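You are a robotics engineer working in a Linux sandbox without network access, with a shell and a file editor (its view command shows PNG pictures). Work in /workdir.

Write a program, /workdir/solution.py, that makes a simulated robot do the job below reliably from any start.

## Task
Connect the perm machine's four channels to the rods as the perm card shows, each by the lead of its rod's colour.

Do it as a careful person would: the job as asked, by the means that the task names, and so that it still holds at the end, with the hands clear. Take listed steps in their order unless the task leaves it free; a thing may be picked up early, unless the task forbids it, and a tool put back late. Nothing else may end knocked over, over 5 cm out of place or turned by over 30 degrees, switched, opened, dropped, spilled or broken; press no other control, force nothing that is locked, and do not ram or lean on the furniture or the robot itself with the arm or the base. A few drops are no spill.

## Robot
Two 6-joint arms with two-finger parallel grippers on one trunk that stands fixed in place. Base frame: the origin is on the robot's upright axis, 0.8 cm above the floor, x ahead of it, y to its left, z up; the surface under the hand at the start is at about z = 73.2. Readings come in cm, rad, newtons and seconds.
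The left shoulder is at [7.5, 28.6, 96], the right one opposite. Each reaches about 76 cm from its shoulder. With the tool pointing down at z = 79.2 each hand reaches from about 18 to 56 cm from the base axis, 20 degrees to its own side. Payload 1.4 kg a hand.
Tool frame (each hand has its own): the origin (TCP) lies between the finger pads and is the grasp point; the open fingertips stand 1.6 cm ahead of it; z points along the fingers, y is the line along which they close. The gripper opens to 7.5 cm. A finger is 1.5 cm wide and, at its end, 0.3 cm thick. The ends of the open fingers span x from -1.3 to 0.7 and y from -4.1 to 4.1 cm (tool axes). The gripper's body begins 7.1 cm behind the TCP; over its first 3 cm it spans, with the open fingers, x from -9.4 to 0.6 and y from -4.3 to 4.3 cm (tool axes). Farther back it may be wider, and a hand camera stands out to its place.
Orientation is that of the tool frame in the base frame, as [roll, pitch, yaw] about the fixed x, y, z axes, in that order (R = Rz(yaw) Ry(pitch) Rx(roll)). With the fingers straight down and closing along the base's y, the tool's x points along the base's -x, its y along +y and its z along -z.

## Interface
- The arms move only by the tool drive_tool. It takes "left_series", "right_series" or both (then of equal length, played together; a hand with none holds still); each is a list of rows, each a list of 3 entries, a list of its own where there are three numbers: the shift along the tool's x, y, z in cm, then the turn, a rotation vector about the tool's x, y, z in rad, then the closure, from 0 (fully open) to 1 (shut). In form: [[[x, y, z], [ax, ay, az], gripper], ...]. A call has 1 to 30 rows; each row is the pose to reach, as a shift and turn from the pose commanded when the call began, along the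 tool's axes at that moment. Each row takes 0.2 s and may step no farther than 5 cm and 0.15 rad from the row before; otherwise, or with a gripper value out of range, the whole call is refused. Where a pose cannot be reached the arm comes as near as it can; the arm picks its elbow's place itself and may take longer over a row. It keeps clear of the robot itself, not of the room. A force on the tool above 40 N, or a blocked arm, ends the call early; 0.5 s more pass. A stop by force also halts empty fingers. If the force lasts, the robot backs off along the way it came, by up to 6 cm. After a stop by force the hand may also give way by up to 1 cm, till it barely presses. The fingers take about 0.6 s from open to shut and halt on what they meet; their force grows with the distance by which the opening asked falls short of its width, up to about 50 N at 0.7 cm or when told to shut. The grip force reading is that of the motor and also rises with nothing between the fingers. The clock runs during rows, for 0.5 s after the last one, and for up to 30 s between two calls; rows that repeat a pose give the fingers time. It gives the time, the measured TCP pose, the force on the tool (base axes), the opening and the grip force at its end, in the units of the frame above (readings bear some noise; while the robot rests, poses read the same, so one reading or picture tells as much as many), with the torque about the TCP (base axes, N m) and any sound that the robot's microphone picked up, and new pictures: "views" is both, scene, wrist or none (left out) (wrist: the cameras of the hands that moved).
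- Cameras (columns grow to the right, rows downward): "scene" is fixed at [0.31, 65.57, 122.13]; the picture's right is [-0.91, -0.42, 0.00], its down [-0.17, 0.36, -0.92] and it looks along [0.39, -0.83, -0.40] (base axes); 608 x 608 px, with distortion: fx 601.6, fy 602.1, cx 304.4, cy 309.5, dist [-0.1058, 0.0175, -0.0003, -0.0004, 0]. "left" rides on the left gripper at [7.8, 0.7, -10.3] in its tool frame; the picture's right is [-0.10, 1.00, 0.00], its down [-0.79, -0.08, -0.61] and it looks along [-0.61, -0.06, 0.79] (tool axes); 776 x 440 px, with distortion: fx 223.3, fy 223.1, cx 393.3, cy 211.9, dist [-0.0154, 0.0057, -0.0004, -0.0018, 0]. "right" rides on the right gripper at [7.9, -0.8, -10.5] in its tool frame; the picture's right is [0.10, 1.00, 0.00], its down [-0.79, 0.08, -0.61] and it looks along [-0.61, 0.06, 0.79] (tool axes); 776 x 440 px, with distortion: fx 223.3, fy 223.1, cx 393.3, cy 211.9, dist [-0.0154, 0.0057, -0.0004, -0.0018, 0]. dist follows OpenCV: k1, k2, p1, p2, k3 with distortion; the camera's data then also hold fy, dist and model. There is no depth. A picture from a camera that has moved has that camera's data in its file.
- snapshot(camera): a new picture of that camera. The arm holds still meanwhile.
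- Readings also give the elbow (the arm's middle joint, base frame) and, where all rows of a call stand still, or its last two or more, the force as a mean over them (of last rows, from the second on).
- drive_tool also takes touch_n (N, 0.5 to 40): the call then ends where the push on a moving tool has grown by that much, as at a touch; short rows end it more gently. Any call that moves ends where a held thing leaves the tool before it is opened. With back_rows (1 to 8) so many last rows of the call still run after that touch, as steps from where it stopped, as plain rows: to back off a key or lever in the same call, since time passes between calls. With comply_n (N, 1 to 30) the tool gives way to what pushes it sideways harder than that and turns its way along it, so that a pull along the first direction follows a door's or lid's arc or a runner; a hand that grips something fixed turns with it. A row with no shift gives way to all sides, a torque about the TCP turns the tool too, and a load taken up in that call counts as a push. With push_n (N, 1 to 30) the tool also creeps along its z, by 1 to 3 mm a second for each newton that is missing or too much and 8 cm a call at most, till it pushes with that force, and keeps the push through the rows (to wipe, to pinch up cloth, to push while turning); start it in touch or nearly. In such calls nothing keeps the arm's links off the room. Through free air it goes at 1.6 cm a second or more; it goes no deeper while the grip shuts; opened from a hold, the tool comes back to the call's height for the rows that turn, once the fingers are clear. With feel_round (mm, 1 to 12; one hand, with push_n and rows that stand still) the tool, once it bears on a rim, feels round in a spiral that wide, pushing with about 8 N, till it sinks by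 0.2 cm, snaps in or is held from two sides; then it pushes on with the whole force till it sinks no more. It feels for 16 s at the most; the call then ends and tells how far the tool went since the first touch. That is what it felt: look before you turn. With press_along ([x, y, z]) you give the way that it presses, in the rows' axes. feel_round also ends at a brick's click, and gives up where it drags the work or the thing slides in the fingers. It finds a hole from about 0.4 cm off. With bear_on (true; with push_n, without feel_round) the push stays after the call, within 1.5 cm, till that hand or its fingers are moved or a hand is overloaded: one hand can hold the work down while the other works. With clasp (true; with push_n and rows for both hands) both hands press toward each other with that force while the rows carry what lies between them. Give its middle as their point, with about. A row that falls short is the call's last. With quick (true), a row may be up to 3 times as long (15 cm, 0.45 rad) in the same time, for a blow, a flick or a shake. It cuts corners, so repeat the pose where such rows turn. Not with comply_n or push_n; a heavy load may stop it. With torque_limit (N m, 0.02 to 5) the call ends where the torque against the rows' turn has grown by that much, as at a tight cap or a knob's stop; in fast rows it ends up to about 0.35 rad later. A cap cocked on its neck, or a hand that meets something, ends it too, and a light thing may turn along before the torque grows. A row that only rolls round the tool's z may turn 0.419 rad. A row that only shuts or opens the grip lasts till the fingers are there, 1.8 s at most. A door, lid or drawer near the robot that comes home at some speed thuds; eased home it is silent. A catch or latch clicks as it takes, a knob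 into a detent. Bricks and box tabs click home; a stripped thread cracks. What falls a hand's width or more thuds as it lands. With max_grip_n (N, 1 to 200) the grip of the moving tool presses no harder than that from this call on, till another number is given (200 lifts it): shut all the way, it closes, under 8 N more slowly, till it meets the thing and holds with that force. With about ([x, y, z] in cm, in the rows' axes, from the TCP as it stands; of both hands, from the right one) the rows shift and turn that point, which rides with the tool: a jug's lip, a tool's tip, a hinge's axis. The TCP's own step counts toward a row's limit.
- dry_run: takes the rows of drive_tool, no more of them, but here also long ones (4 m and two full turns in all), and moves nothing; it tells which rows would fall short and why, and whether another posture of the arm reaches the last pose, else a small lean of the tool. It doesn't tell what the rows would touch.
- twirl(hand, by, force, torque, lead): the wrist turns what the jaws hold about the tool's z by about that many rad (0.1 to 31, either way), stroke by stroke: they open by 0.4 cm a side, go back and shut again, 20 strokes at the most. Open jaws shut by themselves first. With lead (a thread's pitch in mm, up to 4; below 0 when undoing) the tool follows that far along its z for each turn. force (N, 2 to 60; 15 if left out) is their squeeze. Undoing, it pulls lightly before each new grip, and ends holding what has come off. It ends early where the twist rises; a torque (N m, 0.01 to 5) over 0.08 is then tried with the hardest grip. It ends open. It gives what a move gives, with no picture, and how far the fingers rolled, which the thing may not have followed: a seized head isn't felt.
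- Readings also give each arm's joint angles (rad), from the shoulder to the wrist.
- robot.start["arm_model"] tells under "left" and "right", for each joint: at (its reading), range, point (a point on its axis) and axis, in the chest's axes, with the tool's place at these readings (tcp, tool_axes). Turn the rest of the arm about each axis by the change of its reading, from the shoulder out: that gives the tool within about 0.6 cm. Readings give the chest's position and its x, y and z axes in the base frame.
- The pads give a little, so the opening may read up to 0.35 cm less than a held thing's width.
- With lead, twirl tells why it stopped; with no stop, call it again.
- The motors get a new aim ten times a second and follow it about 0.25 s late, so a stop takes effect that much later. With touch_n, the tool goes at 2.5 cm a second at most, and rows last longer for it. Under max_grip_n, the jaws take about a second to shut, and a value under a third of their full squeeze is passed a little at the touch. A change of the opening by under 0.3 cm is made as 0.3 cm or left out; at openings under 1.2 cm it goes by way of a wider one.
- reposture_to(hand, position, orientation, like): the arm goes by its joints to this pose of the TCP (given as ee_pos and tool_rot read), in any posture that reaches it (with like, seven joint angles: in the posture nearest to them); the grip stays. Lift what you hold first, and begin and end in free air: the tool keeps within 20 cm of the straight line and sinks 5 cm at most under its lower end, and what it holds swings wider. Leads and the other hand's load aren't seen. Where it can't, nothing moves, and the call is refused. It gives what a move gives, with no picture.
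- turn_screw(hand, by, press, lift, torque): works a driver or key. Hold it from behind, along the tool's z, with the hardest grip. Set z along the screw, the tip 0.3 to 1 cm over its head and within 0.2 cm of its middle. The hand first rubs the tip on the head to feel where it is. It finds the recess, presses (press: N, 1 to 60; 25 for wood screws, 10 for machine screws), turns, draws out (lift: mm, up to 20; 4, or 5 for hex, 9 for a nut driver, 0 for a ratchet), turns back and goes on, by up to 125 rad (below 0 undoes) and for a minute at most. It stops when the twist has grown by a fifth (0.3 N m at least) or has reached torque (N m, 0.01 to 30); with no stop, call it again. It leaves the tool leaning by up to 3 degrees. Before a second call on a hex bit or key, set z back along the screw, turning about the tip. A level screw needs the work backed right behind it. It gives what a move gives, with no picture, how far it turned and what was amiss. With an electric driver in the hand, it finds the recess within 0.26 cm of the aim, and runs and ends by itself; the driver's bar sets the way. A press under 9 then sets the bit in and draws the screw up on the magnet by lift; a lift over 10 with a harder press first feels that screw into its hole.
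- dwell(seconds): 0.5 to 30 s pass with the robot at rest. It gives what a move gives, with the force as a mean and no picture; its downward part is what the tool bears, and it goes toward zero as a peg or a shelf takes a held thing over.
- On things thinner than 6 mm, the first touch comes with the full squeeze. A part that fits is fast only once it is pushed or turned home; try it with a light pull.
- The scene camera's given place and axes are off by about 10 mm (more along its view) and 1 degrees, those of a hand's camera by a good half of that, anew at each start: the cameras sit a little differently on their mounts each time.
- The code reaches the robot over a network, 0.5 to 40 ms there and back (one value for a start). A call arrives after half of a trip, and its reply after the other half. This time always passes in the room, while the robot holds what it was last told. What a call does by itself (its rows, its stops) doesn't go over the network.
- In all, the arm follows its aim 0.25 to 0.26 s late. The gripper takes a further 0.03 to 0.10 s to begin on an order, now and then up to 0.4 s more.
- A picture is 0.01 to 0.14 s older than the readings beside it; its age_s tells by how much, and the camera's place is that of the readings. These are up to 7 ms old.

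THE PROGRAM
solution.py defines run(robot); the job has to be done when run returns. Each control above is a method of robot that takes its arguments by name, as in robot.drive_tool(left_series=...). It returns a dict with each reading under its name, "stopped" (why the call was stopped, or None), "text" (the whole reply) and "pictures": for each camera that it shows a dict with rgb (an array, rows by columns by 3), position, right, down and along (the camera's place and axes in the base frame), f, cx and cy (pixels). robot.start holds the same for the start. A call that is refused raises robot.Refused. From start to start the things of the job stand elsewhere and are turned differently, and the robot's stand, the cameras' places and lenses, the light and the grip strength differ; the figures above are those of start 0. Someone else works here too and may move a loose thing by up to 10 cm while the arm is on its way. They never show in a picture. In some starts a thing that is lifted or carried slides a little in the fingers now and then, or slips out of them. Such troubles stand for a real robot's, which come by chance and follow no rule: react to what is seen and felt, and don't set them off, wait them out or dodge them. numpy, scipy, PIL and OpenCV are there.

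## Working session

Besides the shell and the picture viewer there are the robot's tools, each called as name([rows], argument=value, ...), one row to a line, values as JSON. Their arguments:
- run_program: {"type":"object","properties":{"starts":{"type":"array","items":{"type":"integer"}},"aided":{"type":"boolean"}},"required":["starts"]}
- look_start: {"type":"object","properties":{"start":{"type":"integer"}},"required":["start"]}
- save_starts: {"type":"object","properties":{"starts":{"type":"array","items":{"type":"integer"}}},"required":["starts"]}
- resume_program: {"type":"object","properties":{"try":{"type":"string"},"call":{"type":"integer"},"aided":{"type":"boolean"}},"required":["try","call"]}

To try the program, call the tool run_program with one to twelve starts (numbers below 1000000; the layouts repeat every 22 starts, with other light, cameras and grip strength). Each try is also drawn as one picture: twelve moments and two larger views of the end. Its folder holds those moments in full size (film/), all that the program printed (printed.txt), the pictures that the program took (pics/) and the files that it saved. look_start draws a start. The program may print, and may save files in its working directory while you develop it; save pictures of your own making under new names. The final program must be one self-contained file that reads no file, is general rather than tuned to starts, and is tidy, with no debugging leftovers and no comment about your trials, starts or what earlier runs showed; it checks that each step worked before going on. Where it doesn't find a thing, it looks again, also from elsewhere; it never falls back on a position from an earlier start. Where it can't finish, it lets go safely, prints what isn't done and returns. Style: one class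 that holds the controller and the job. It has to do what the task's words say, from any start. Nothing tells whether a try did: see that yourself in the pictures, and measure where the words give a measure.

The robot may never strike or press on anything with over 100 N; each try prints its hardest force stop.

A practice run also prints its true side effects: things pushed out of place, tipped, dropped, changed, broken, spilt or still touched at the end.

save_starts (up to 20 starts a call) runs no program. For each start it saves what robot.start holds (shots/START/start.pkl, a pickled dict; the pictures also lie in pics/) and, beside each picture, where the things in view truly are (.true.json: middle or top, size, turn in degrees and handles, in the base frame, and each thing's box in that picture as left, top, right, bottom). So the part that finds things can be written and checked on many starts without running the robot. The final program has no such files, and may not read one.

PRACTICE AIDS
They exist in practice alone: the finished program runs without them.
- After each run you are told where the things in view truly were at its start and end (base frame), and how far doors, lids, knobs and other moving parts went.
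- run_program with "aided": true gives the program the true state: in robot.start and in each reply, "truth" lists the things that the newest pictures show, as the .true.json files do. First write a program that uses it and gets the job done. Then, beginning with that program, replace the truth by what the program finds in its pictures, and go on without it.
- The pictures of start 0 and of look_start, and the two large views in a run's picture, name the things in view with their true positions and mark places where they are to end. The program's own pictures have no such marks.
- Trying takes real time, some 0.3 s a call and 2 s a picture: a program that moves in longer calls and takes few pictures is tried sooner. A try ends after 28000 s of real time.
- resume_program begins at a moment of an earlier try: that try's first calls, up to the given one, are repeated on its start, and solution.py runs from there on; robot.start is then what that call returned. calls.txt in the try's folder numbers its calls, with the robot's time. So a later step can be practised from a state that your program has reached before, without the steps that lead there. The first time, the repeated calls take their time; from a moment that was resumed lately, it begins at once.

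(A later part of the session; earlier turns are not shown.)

View /workdir/v/g0.png

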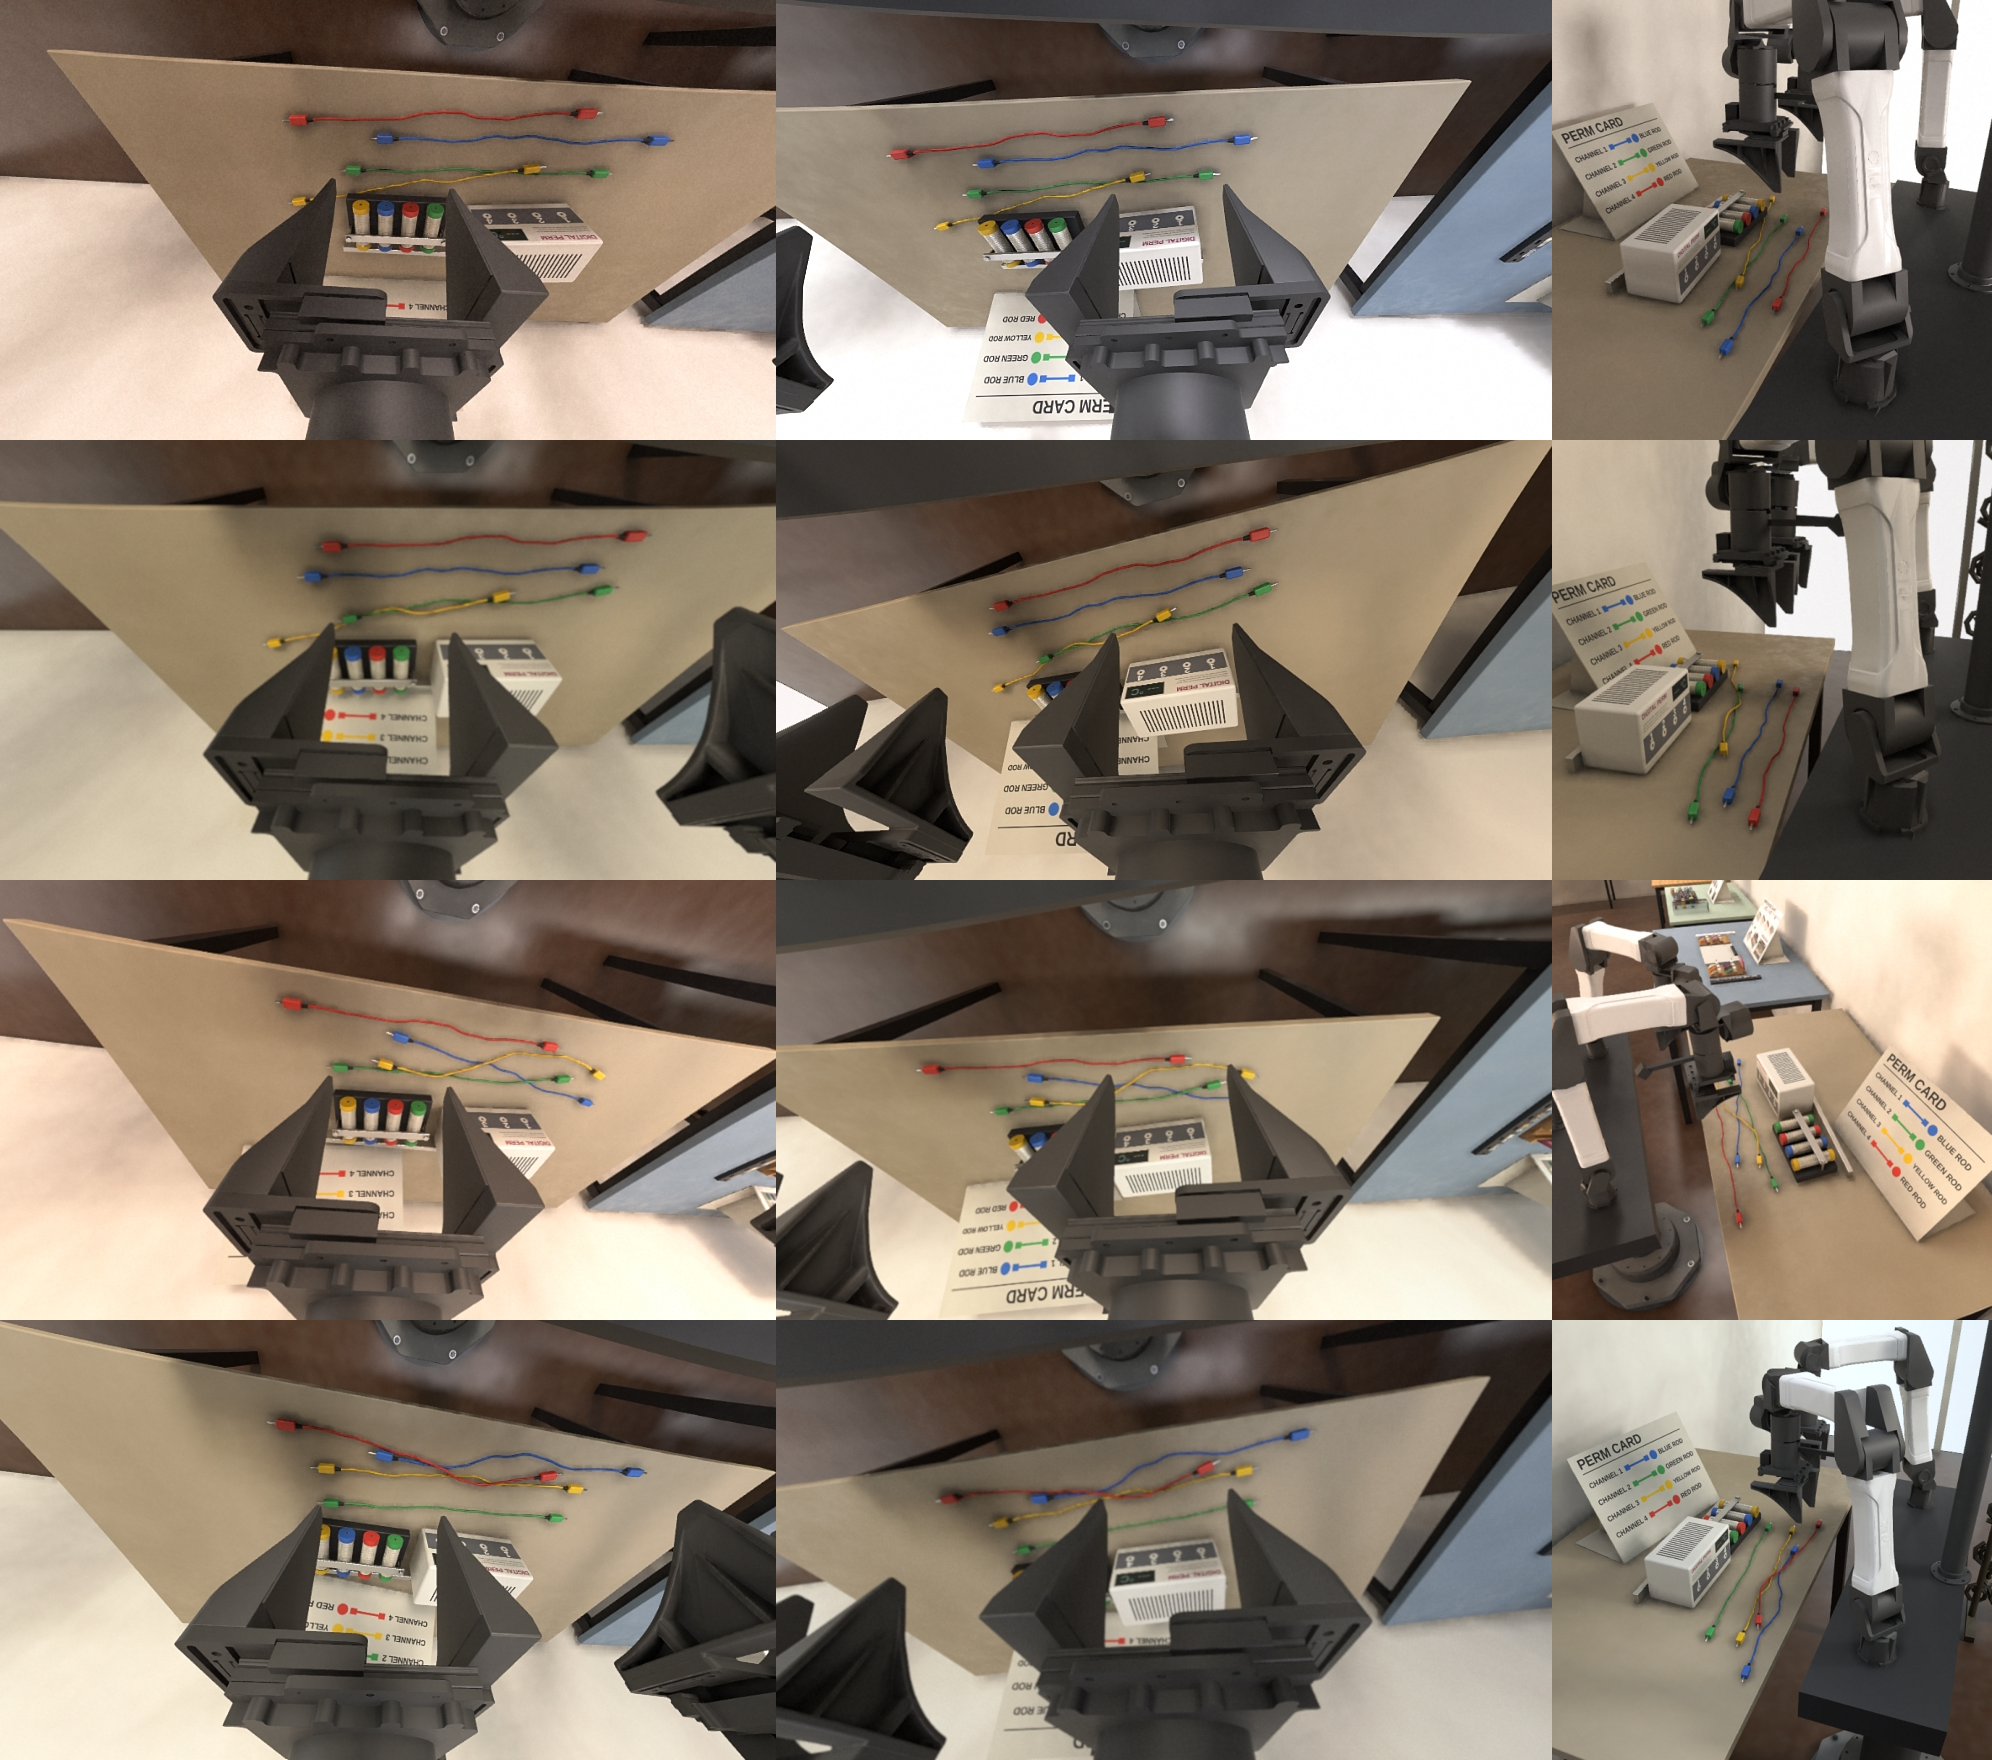

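```bash
cd /workdir; python3 -c "
import pickle,cv2,numpy as np
rows=[]
for s in [8,13,18,21]:
    d=pickle.load(open(f'shots/{s}/start.pkl','rb'))['pictures']
    rows.append(np.hstack([d['right']['rgb'],d['left']['rgb'],cv2.resize(d['scene']['rgb'],(440,440),interpolation=cv2.INTER_AREA)]))
cv2.imwrite(f'v/a.png',np.vstack(rows)[:,:,::-1])
ims=[]
for s in range(22):
    D=pickle.load(open(f'shots/{s}/start.pkl','rb'));d=D['pictures']
    print(s,d['left']['rgb'].shape,d['left']['f'],d['left']['cx'],d['left']['cy'],d['left']['dist'],d['scene']['rgb'].shape,d['scene']['f'],D['left_tool_rot'],D['right_tool_rot'])
    ims.append(cv2.resize(d['scene']['rgb'],(330,330),interpolation=cv2.INTER_AREA))
ims+= [ims[0]*0]*2
cv2.imwrite(f'v/b.png',np.vstack([np.hstack(ims[i:i+6]) for i in range(0,24,6)])[:,:,::-1])
"
```

```text
0 (440, 776, 3) 223.3 393.3 211.9 [-0.0154  0.0057 -0.0004 -0.0018  0.    ] (608, 608, 3) 601.6 [3.137, 0.003, 3.129] [3.133, -0.003, -3.136]
1 (440, 776, 3) 223.3 393.3 211.9 [-0.0154  0.0057 -0.0004 -0.0018  0.    ] (608, 608, 3) 644.6 [-3.131, -0.003, 3.131] [3.131, -0.005, -3.131]
2 (440, 776, 3) 223.3 393.3 211.9 [-0.0154  0.0057 -0.0004 -0.0018  0.    ] (608, 608, 3) 510.0 [-3.142, 0.014, 3.132] [3.131, 0.002, -3.14]
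3 (440, 776, 3) 223.3 393.3 211.9 [-0.0154  0.0057 -0.0004 -0.0018  0.    ] (608, 608, 3) 733.8 [3.14, 0.009, 3.135] [3.131, -0.005, -3.128]
4 (440, 776, 3) 223.3 393.3 211.9 [-0.0154  0.0057 -0.0004 -0.0018  0.    ] (608, 608, 3) 599.7 [3.142, 0.005, 3.14] [-3.138, -0.019, 3.134]
5 (440, 776, 3) 223.3 393.3 211.9 [-0.0154  0.0057 -0.0004 -0.0018  0.    ] (608, 608, 3) 656.7 [3.131, 0.012, -3.142] [-3.138, 0.005, -3.128]
6 (440, 776, 3) 223.3 393.3 211.9 [-0.0154  0.0057 -0.0004 -0.0018  0.    ] (608, 608, 3) 506.2 [-3.128, 0.002, 3.131] [-3.14, 0.005, -3.129]
7 (440, 776, 3) 223.3 393.3 211.9 [-0.0154  0.0057 -0.0004 -0.0018  0.    ] (608, 608, 3) 664.7 [3.141, 0.012, 3.131] [3.129, -0.003, -3.136]
8 (440, 776, 3) 223.3 393.3 211.9 [-0.0154  0.0057 -0.0004 -0.0018  0.    ] (608, 608, 3) 626.3 [-3.131, 0.005, 3.138] [-3.138, -0.019, 3.135]
9 (440, 776, 3) 223.3 393.3 211.9 [-0.0154  0.0057 -0.0004 -0.0018  0.    ] (608, 608, 3) 596.2 [3.14, 0.009, 3.131] [-3.138, 0.004, -3.133]
10 (440, 776, 3) 223.3 393.3 211.9 [-0.0154  0.0057 -0.0004 -0.0018  0.    ] (608, 608, 3) 733.8 [-3.14, 0.005, 3.129] [-3.138, 0.003, -3.131]
11 (440, 776, 3) 223.3 393.3 211.9 [-0.0154  0.0057 -0.0004 -0.0018  0.    ] (608, 608, 3) 667.8 [3.141, 0.007, 3.135] [3.131, -0.003, -3.133]
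12 (440, 776, 3) 223.3 393.3 211.9 [-0.0154  0.0057 -0.0004 -0.0018  0.    ] (608, 608, 3) 638.4 [-3.13, 0.005, 3.13] [3.131, -0.002, -3.136]
13 (440, 776, 3) 223.3 393.3 211.9 [-0.0154  0.0057 -0.0004 -0.0018  0.    ] (608, 608, 3) 627.5 [-3.129, 0.007, 3.121] [3.133, 0.002, -3.14]
14 (440, 776, 3) 223.3 393.3 211.9 [-0.0154  0.0057 -0.0004 -0.0018  0.    ] (608, 608, 3) 492.6 [-3.141, 0.012, 3.129] [3.131, -0.005, -3.135]
15 (440, 776, 3) 223.3 393.3 211.9 [-0.0154  0.0057 -0.0004 -0.0018  0.    ] (608, 608, 3) 552.4 [-3.142, 0.01, 3.129] [-3.14, 0.002, -3.136]
16 (440, 776, 3) 223.3 393.3 211.9 [-0.0154  0.0057 -0.0004 -0.0018  0.    ] (608, 608, 3) 733.8 [3.133, 0.004, 3.128] [3.129, 0.0, -3.135]
17 (440, 776, 3) 223.3 393.3 211.9 [-0.0154  0.0057 -0.0004 -0.0018  0.    ] (608, 608, 3) 498.6 [3.14, 0.01, 3.131] [3.128, -0.002, -3.14]
18 (440, 776, 3) 223.3 393.3 211.9 [-0.0154  0.0057 -0.0004 -0.0018  0.    ] (608, 608, 3) 617.6 [-3.129, 0.002, 3.133] [3.129, 0.007, -3.138]
19 (440, 776, 3) 223.3 393.3 211.9 [-0.0154  0.0057 -0.0004 -0.0018  0.    ] (608, 608, 3) 623.0 [-3.131, 0.0, 3.131] [-3.131, -0.002, 3.133]
20 (440, 776, 3) 223.3 393.3 211.9 [-0.0154  0.0057 -0.0004 -0.0018  0.    ] (608, 608, 3) 545.4 [-3.128, 0.0, 3.133] [3.136, 0.002, -3.133]
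21 (440, 776, 3) 223.3 393.3 211.9 [-0.0154  0.0057 -0.0004 -0.0018  0.    ] (608, 608, 3) 574.4 [3.133, -0.003, -3.129] [-3.134, -0.015, 3.135]
```

View /workdir/v/a.png

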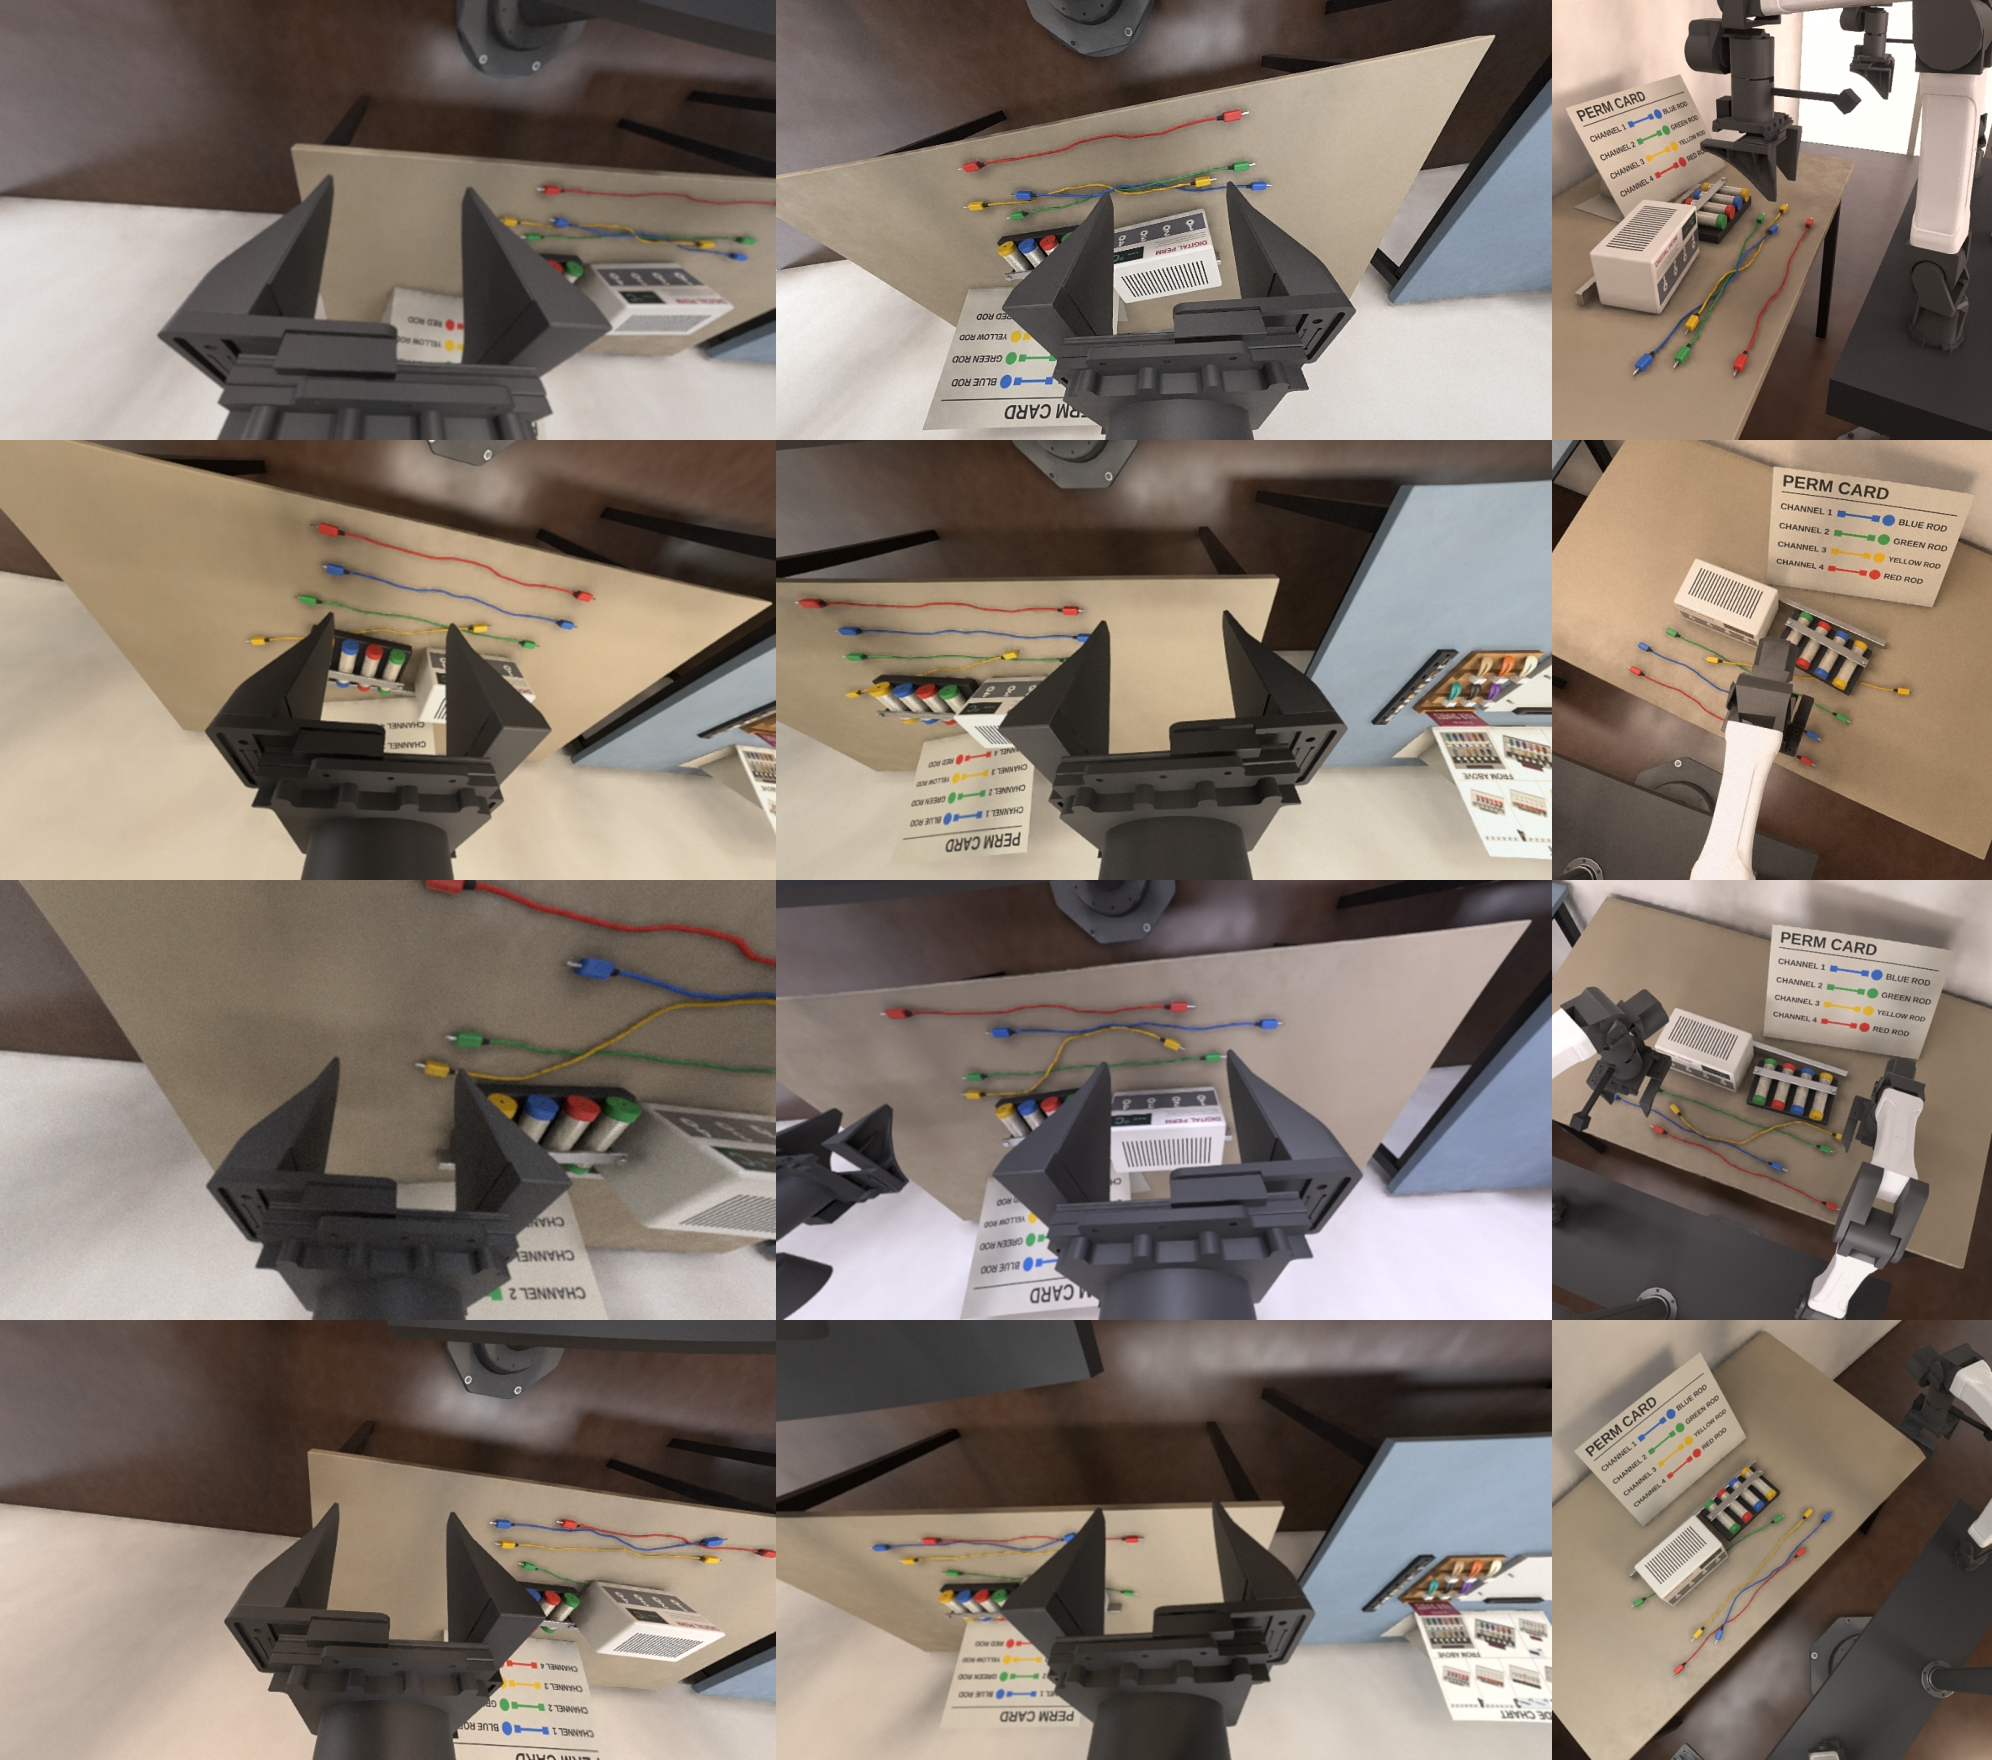

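View /workdir/v/b.png

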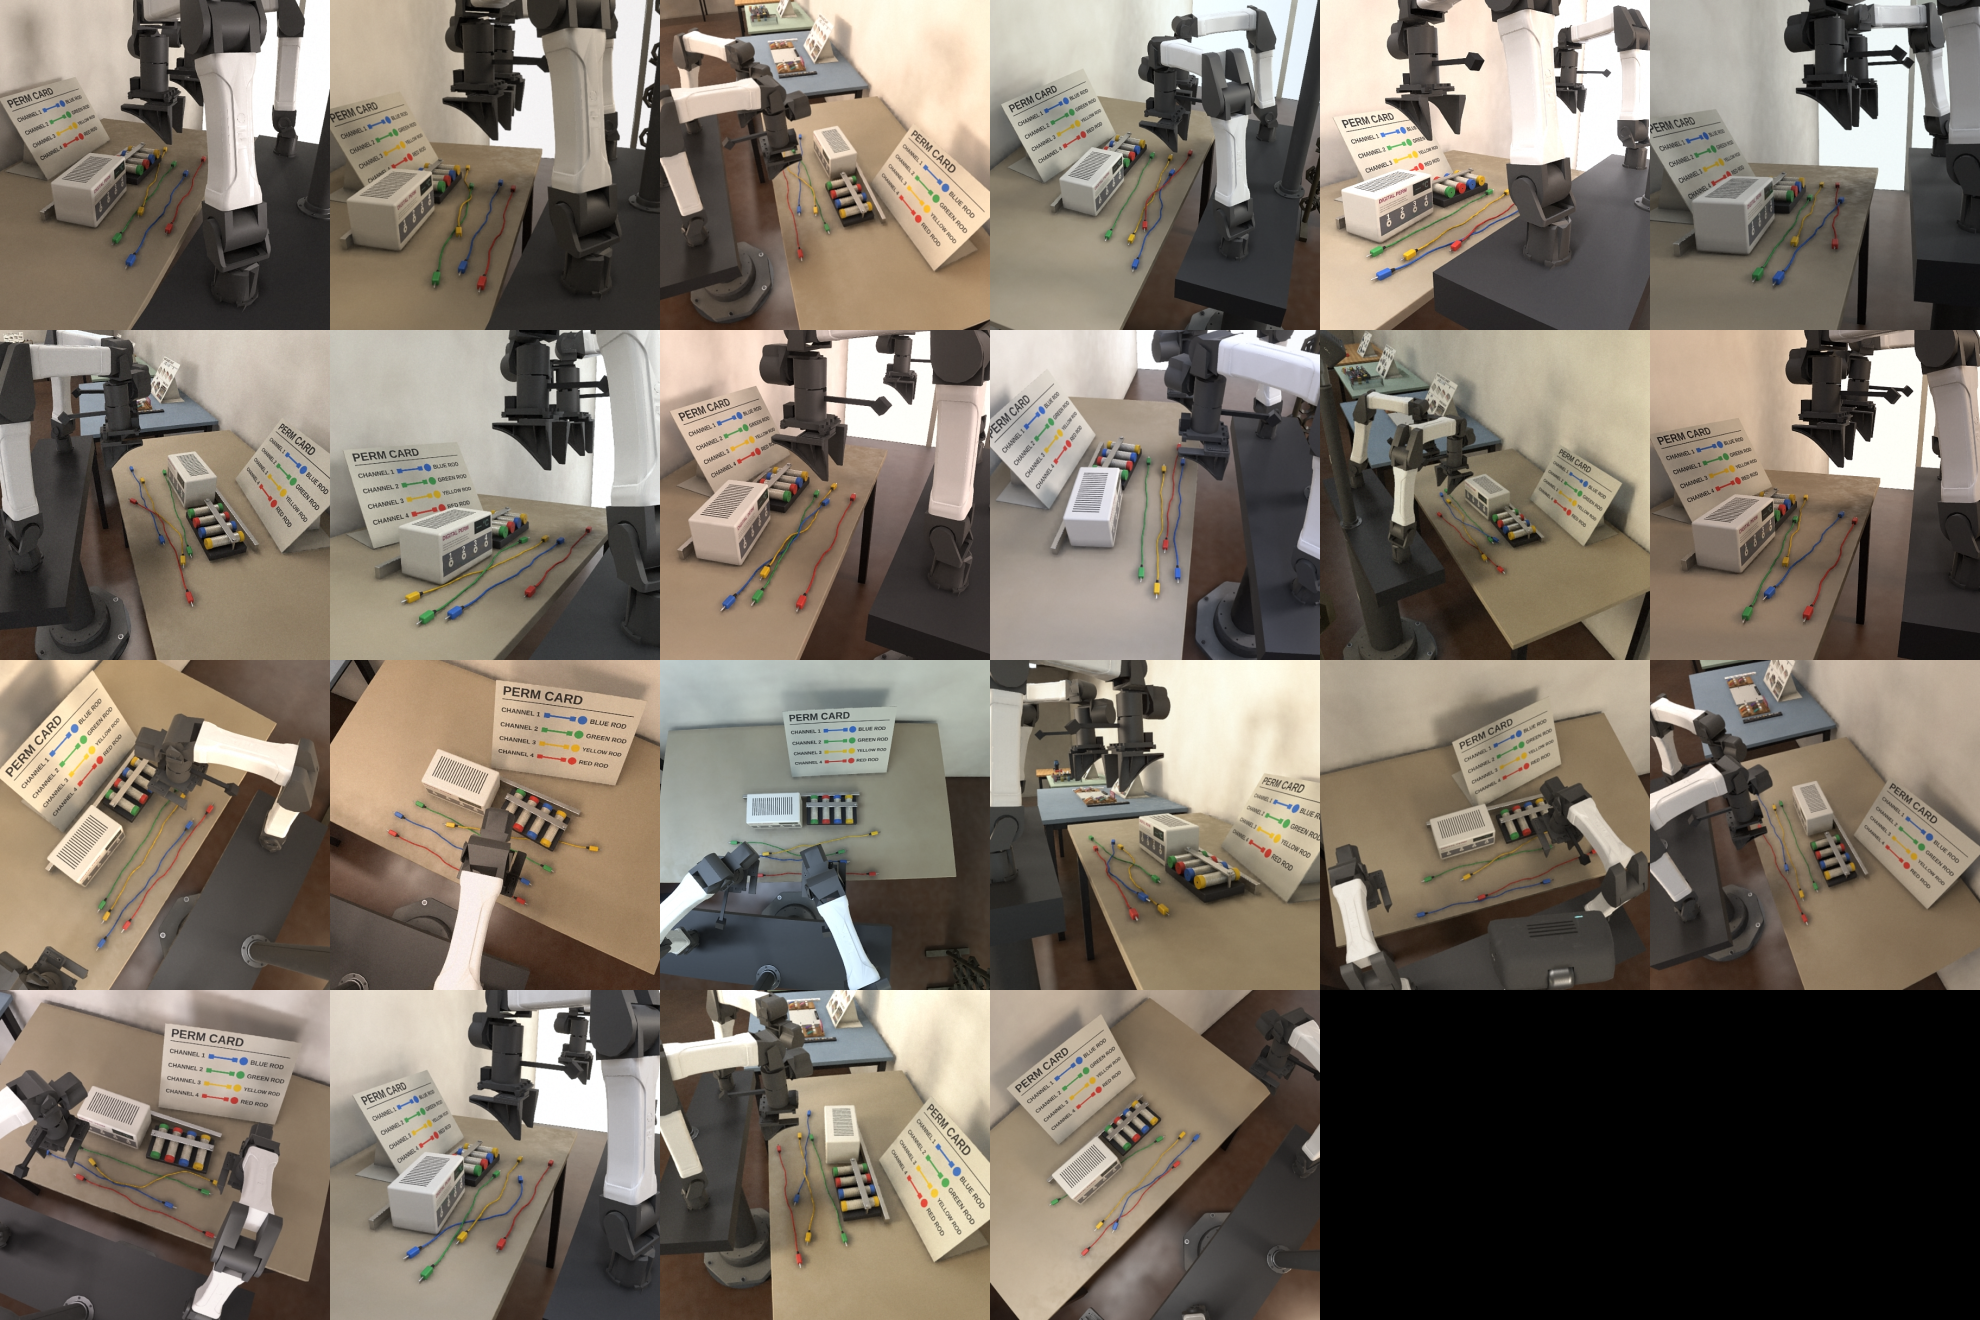

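```bash
mkdir -p /workdir/dev; cd /workdir; cat > dev/base.py <<'EOF'
import numpy as np, cv2, pickle, time
from scipy.spatial.transform import Rotation as Rot
np.set_printoptions(precision=2, suppress=True, linewidth=160)

def tool_axes(heading, tilt, lean=0.0):
    """heading: way that -x of the tool faces; tilt: fingers swung toward it."""
    R0 = np.diag([-1.0, 1.0, -1.0])
    return Rot.from_euler('ZXY', [heading, lean, -tilt]).as_matrix() @ R0

class Dev:
    def __init__(s, robot):
        s.r = robot; s.last = robot.start; s.grip = {'left':0.0,'right':0.0}; s.log=[]; s.n=0
        s.cmd={h:s.pose(h) for h in ('left','right')}
    def pose(s,h):
        return np.array(s.last[h+'_ee_pos'],float), Rot.from_euler('xyz', s.last[h+'_tool_rot']).as_matrix()
    def keep(s,out,tag=''):
        o={k:v for k,v in out.items()}
        o['tag']=tag; o['cmd']=dict(s.cmd)
        s.log.append(o)
        if 'left_ee_pos' in out: s.last=out
    def rows(s,h,p,R,g,step,turn,hold):
        p0,R0=s.cmd[h]
        d=R0.T@(np.array(p,float)-p0); w=Rot.from_matrix(R0.T@R).as_rotvec()
        n=int(max(1,np.ceil(np.linalg.norm(d)/step),np.ceil(np.linalg.norm(w)/turn)))
        n=min(n,30-hold)
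        rows=[[list(d*k/n),list(w*k/n),g] for k in range(1,n+1)]
        return rows+[rows[-1]]*hold
    def go(s,h,p=None,R=None,g=None,step=3.0,turn=0.12,hold=0,tag='',**kw):
        if p is None: p=s.cmd[h][0]
        if R is None: R=s.cmd[h][1]
        if g is not None: s.grip[h]=g
        out=s.r.drive_tool(**{h+'_series':s.rows(h,p,R,s.grip[h],step,turn,hold)},**kw)
        s.cmd[h]=(np.array(p,float),R)
        s.keep(out,tag)
        pm,Rm=s.pose(h)
        print(f"[{len(s.log)-1}] {tag} {h} t={out['time_s']} cmd",np.array(p),'err',pm-p,'rot',np.degrees(Rot.from_matrix(Rm@R.T).as_rotvec()),'F',out[h+'_force'],'w',out[h+'_width'],out[h+'_finger_force'],out['stopped'] or '')
        if out['stopped']: s.cmd[h]=(pm,Rm)
        return out
    def snap(s,c,tag=''):
        out=s.r.snapshot(camera=c); s.keep(out,tag); return out['pictures'][c]
    def save(s):
        pickle.dump([s.r.start]+s.log,open('log.pkl','wb'))
EOF
cat > dev/e1.py <<'EOF'
def run(robot):
    d=Dev(robot); D=np.radians
    try:
        d.go('left',[33,3,90],tool_axes(D(9),D(35)))
        d.go('right',[35,-23,90],tool_axes(D(5),D(35)),views='both')
        print(d.last['text']); print(d.last.keys(), d.last['pictures'].keys())
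        d.snap('left'); print(d.log[-1]['text'], d.log[-1].keys())
        d.go('left',[38,1.5,80]); d.snap('left')
        d.go('left',[42,1.5,78]); d.snap('left')
        d.go('right',[40,-23,80]); d.snap('right')
        d.go('right',[44,-23,78]); d.snap('right'); d.snap('scene')
        d.go('right',[35,-23,88])
        d.go('left',[33,3,88])
        d.go('right',[34,-12,90],tool_axes(D(90),D(45))); d.snap('right')
        d.go('left',g=0.8,hold=4); d.snap('right'); d.snap('left')
        d.go('left',g=1,hold=4);  d.snap('left')
        d.go('right',[35,-30,90],tool_axes(D(0),D(35)))
        d.go('right',[35.2,-41,84],tool_axes(D(-81),D(35))); d.snap('right')
        d.go('right',[35.2,-41,78],tool_axes(D(-81),D(35))); d.snap('right')
        d.go('left',[30.8,19.6,88],tool_axes(D(97),D(0)),g=0); d.snap('left')
        d.go('left',[30.8,19.6,78],tool_axes(D(97),D(0)),g=0); d.snap('left')
        d.go('left',[32.8,19.6,78],tool_axes(D(7),D(0)),g=0); d.snap('left'); d.snap('scene')
    finally:
        d.save()
EOF
cat dev/base.py dev/e1.py > solution.py
```

```text
(no output)
```

run_program(starts=[0], aided=true)

```text
start 0: the program ran to its end; ended at 34 s after 33 calls; force stops 0; side effects: none; picture: runs/003_start0/film.png
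truly, at the start (base frame, cm): red lead middle [31.9, -18.0, 73.5]; red plug middle [28.3, 5.0, 73.9], turned -171.0 degrees; red plug middle [35.2, -41.0, 73.9], turned -171.0 degrees; blue lead middle [33.8, -3.5, 73.5]; blue plug middle [30.8, 19.6, 73.9], turned -173.0 degrees; blue plug middle [36.6, -26.6, 73.9], turned -173.0 degrees; yellow lead middle [45.5, -21.0, 73.5]; yellow plug middle [38.6, 1.2, 73.9], turned -163.0 degrees; yellow plug middle [52.3, -43.3, 73.9], turned -163.0 degrees; green lead middle [40.8, -8.8, 73.5]; green plug middle [37.8, 14.3, 73.9], turned -173.0 degrees; green plug middle [43.4, -32.0, 73.9], turned -173.0 degrees; perm machine middle [52.7, 3.3, 79.0], turned -81.0 degrees; perm rod holder middle [54.0, -22.1, 76.6], turned -85.0 degrees
truly, at the end (base frame, cm): red lead middle [31.9, -18.0, 73.5]; red plug middle [28.3, 5.0, 73.9], turned -171.0 degrees; red plug middle [35.2, -41.0, 73.9], turned -171.0 degrees; blue lead middle [33.8, -3.5, 73.5]; blue plug middle [30.8, 19.6, 73.9], turned -173.0 degrees; blue plug middle [36.6, -26.6, 73.9], turned -173.0 degrees; yellow lead middle [45.5, -21.0, 73.5]; yellow plug middle [38.6, 1.2, 73.9], turned -163.0 degrees; yellow plug middle [52.3, -43.3, 73.9], turned -163.0 degrees; green lead middle [40.8, -8.8, 73.5]; green plug middle [37.8, 14.3, 73.9], turned -173.0 degrees; green plug middle [43.4, -32.0, 73.9], turned -173.0 degrees; perm machine middle [52.7, 3.3, 79.0], turned -81.0 degrees; perm rod holder middle [54.0, -22.1, 76.6], turned -85.0 degrees
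 [0.265, -0.197, 0.0, 2.395, 0.396, 1.66, 0.161]
right_elbow: [3.01, -30.81, 121.91]
right joints allow a turn about the tool's z of: [1.92, -2.269]
chest position: [0.01, -0.01, 96.01]
chest axes: [[1.0, 0.0, 0.0], [0.0, 1.0, 0.0], [0.0, 0.0, 1.0]]
dict_keys(['stopped', 'text', 'time_s', 'left_ee_pos', 'left_tool_rot', 'left_force', 'left_moment', 'left_width', 'left_finger_force', 'left_joint angles', 'left_elbow', 'right_ee_pos', 'right_tool_rot', 'right_force', 'right_moment', 'right_width', 'right_finger_force', 'right_joint angles', 'right_elbow', "right joints allow a turn about the tool's z of", 'chest position', 'chest axes', 'truth', 'pictures']) dict_keys(['scene', 'right'])
taken dict_keys(['stopped', 'text', 'taken', 'truth', 'pictures', 'tag', 'cmd'])
[3]  left t=5.0 cmd [38.   1.5 80. ] err [-0.79  0.84  0.1 ] rot [1.47 0.86 0.61] F [-2.0, 2.7, -0.4] w 7.5 0.1 
[5]  left t=6.0 cmd [42.   1.5 78. ] err [-0.5   0.64  0.37] rot [ 0.53 -0.15  1.07] F [-4.0, 3.0, 0.3] w 7.5 0.0 
[7]  right t=7.3 cmd [ 40 -23  80] err [-1.   -0.24 -0.14] rot [-0.44  2.02 -0.45] F [-0.2, 1.5, 1.1] w 7.5 0.0 
[9]  right t=8.3 cmd [ 44 -23  78] err [-0.79 -0.02  0.1 ] rot [-0.02  0.62 -0.36] F [-3.9, -0.6, 2.9] w 7.5 0.0 
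[12]  right t=9.9 cmd [ 35 -23  88] err [1.72 0.34 0.71] rot [ 1.16 -2.9   0.86] F [3.4, -1.2, 1.4] w 7.5 0.2 
[13]  left t=11.4 cmd [33  3 88] err [ 0.72 -0.91 -0.01] rot [-1.76 -0.46 -1.07] F [2.7, -3.6, 0.5] w 7.5 0.1 
[14]  right t=14.6 cmd [ 34 -12  90] err [ 0.35 -0.48 -0.15] rot [-0.6  -0.26 -2.74] F [-3.7, -1.3, -1.4] w 7.5 0.1 
[16]  left t=16.5 cmd [33.  3. 88.] err [ 0.26 -0.32 -0.19] rot [-0.57  0.42 -0.37] F [2.2, -2.3, 0.1] w 1.52 0.0 
[19]  left t=18.4 cmd [33.  3. 88.] err [ 0.14 -0.19 -0.24] rot [-0.37  0.63 -0.27] F [1.6, -2.1, -0.4] w 0.0 37.2 
[21]  right t=21.7 cmd [ 35 -30  90] err [ 0.03  0.57 -0.03] rot [0.4  0.   2.89] F [1.0, 1.6, -1.3] w 7.5 0.1 
[22]  right t=24.9 cmd [ 35.2 -41.   84. ] err [-0.19  0.54 -0.09] rot [ 0.73 -0.24  1.57] F [-5.8, 1.0, 0.0] w 7.5 0.0 
[24]  right t=25.8 cmd [ 35.2 -41.   78. ] err [-0.53  0.52  0.35] rot [1.14 2.06 0.88] F [2.3, -0.1, 1.3] w 7.5 0.1 
[26]  left t=29.2 cmd [30.8 19.6 88. ] err [ 0.54  0.   -0.22] rot [ 1.31 -0.93 -1.81] F [4.3, -1.4, 0.1] w 7.5 0.0 
[28]  left t=30.6 cmd [30.8 19.6 78. ] err [-0.51  0.23  0.46] rot [ 0.96  1.13 -0.47] F [0.3, -0.6, 1.5] w 7.5 0.0 
[30]  left t=33.9 cmd [32.8 19.6 78. ] err [0.16 0.07 0.19] rot [ 0.21 -0.78  2.89] F [-4.5, 2.5, 1.7] w 7.5 0.1
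```

```bash
cd /workdir; ls runs/003_start0 runs/003_start0/pics | head -70 | tr '\n' ' '; head -c 600 runs/003_start0/calls.txt; cat > dev/u.py <<'EOF'
import pickle,cv2,numpy as np,glob,json
from scipy.spatial.transform import Rotation as Rot
np.set_printoptions(precision=2, suppress=True, linewidth=160)
def load(r):
    return pickle.load(open(glob.glob(f'/workdir/runs/{r:03d}_*/log.pkl')[0],'rb'))
def pics(L,cams=('left','right','scene')):
    return [(i,c,p) for i,o in enumerate(L) for c,p in (o.get('pictures') or {}).items() if c in cams]
def sheet(ims,cols,name='a',size=None):
    if size: ims=[cv2.resize(i,size,interpolation=cv2.INTER_AREA if i.shape[1]>size[0] else cv2.INTER_CUBIC) for i in ims]
    h=max(i.shape[0] for i in ims); w=max(i.shape[1] for i in ims)
    ims=[np.pad(i,((0,h-i.shape[0]),(0,w-i.shape[1]),(0,0))) for i in ims]
    ims+= [ims[0]*0]*(-len(ims)%cols)
    cv2.imwrite(f'/workdir/v/{name}.png',np.vstack([np.hstack(ims[i:i+cols]) for i in range(0,len(ims),cols)])[:,:,::-1])
def lab(im,t):
    im=np.ascontiguousarray(im).copy(); cv2.putText(im,str(t),(4,16),0,0.5,(0,0,0),3); cv2.putText(im,str(t),(4,16),0,0.5,(255,255,0),1); return im
def crop(im,x0,y0,x1,y1,k):
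    return cv2.resize(im[y0:y1,x0:x1],None,fx=k,fy=k,interpolation=cv2.INTER_CUBIC)
EOF
cd dev; python3 -c "
from u import *
L=load(3); P=pics(L[0:],('left','right'))[2:]
print([(i,c) for i,c,p in P])
sheet([lab(p['rgb'][::-1,::-1],(i,c)) for i,c,p in P],3,size=(660,374))
"
```

```text
runs/003_start0: calls.txt film film.png log.pkl pics printed.txt solution.py  runs/003_start0/pics: 000_left.json 000_left.png 000_right.json 000_right.png 000_scene.json 000_scene.png 002_right.json 002_right.png 002_scene.json 002_scene.png 003_left.json 003_left.png 005_left.json 005_left.png 007_left.json 007_left.png 009_right.json 009_right.png 011_right.json 011_right.png 012_scene.json 012_scene.png 017_right.json 017_right.png 019_right.json 019_right.png 020_left.json 020_left.png 022_left.json 022_left.png 026_right.json 026_right.png 028_right.json 028_right.png 031_left.json 031_left.png 033_left.json 033_left.png 035_left.json 035_left.png 036_scene.json 036_scene.png 1 1.8 s drive_tool
2 3.6 s drive_tool
3 3.6 s snapshot
4 5.0 s drive_tool
5 5.0 s snapshot
6 6.0 s drive_tool
7 6.0 s snapshot
8 7.3 s drive_tool
9 7.3 s snapshot
10 8.3 s drive_tool
11 8.3 s snapshot
12 8.4 s snapshot
13 9.9 s drive_tool
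14 11.4 s drive_tool
15 14.6 s drive_tool
16 14.6 s snapshot
17 16.5 s drive_tool
18 16.6 s snapshot
19 16.6 s snapshot
20 18.4 s drive_tool
21 18.4 s snapshot
22 21.7 s drive_tool
23 24.9 s drive_tool
24 24.9 s snapshot
25 25.8 s drive_tool
26 25.9 s snapshot
27 29.2 s drive_tool
28 29.2 s snapshot
29 30.6 s drive_tool
30 30.6 s snapshot
31 33.9 s drive_tool[(2, 'right'), (3, 'left'), (5, 'left'), (7, 'left'), (9, 'right'), (11, 'right'), (16, 'right'), (18, 'right'), (19, 'left'), (21, 'left'), (24, 'right'), (26, 'right'), (28, 'left'), (30, 'left'), (32, 'left')]
```

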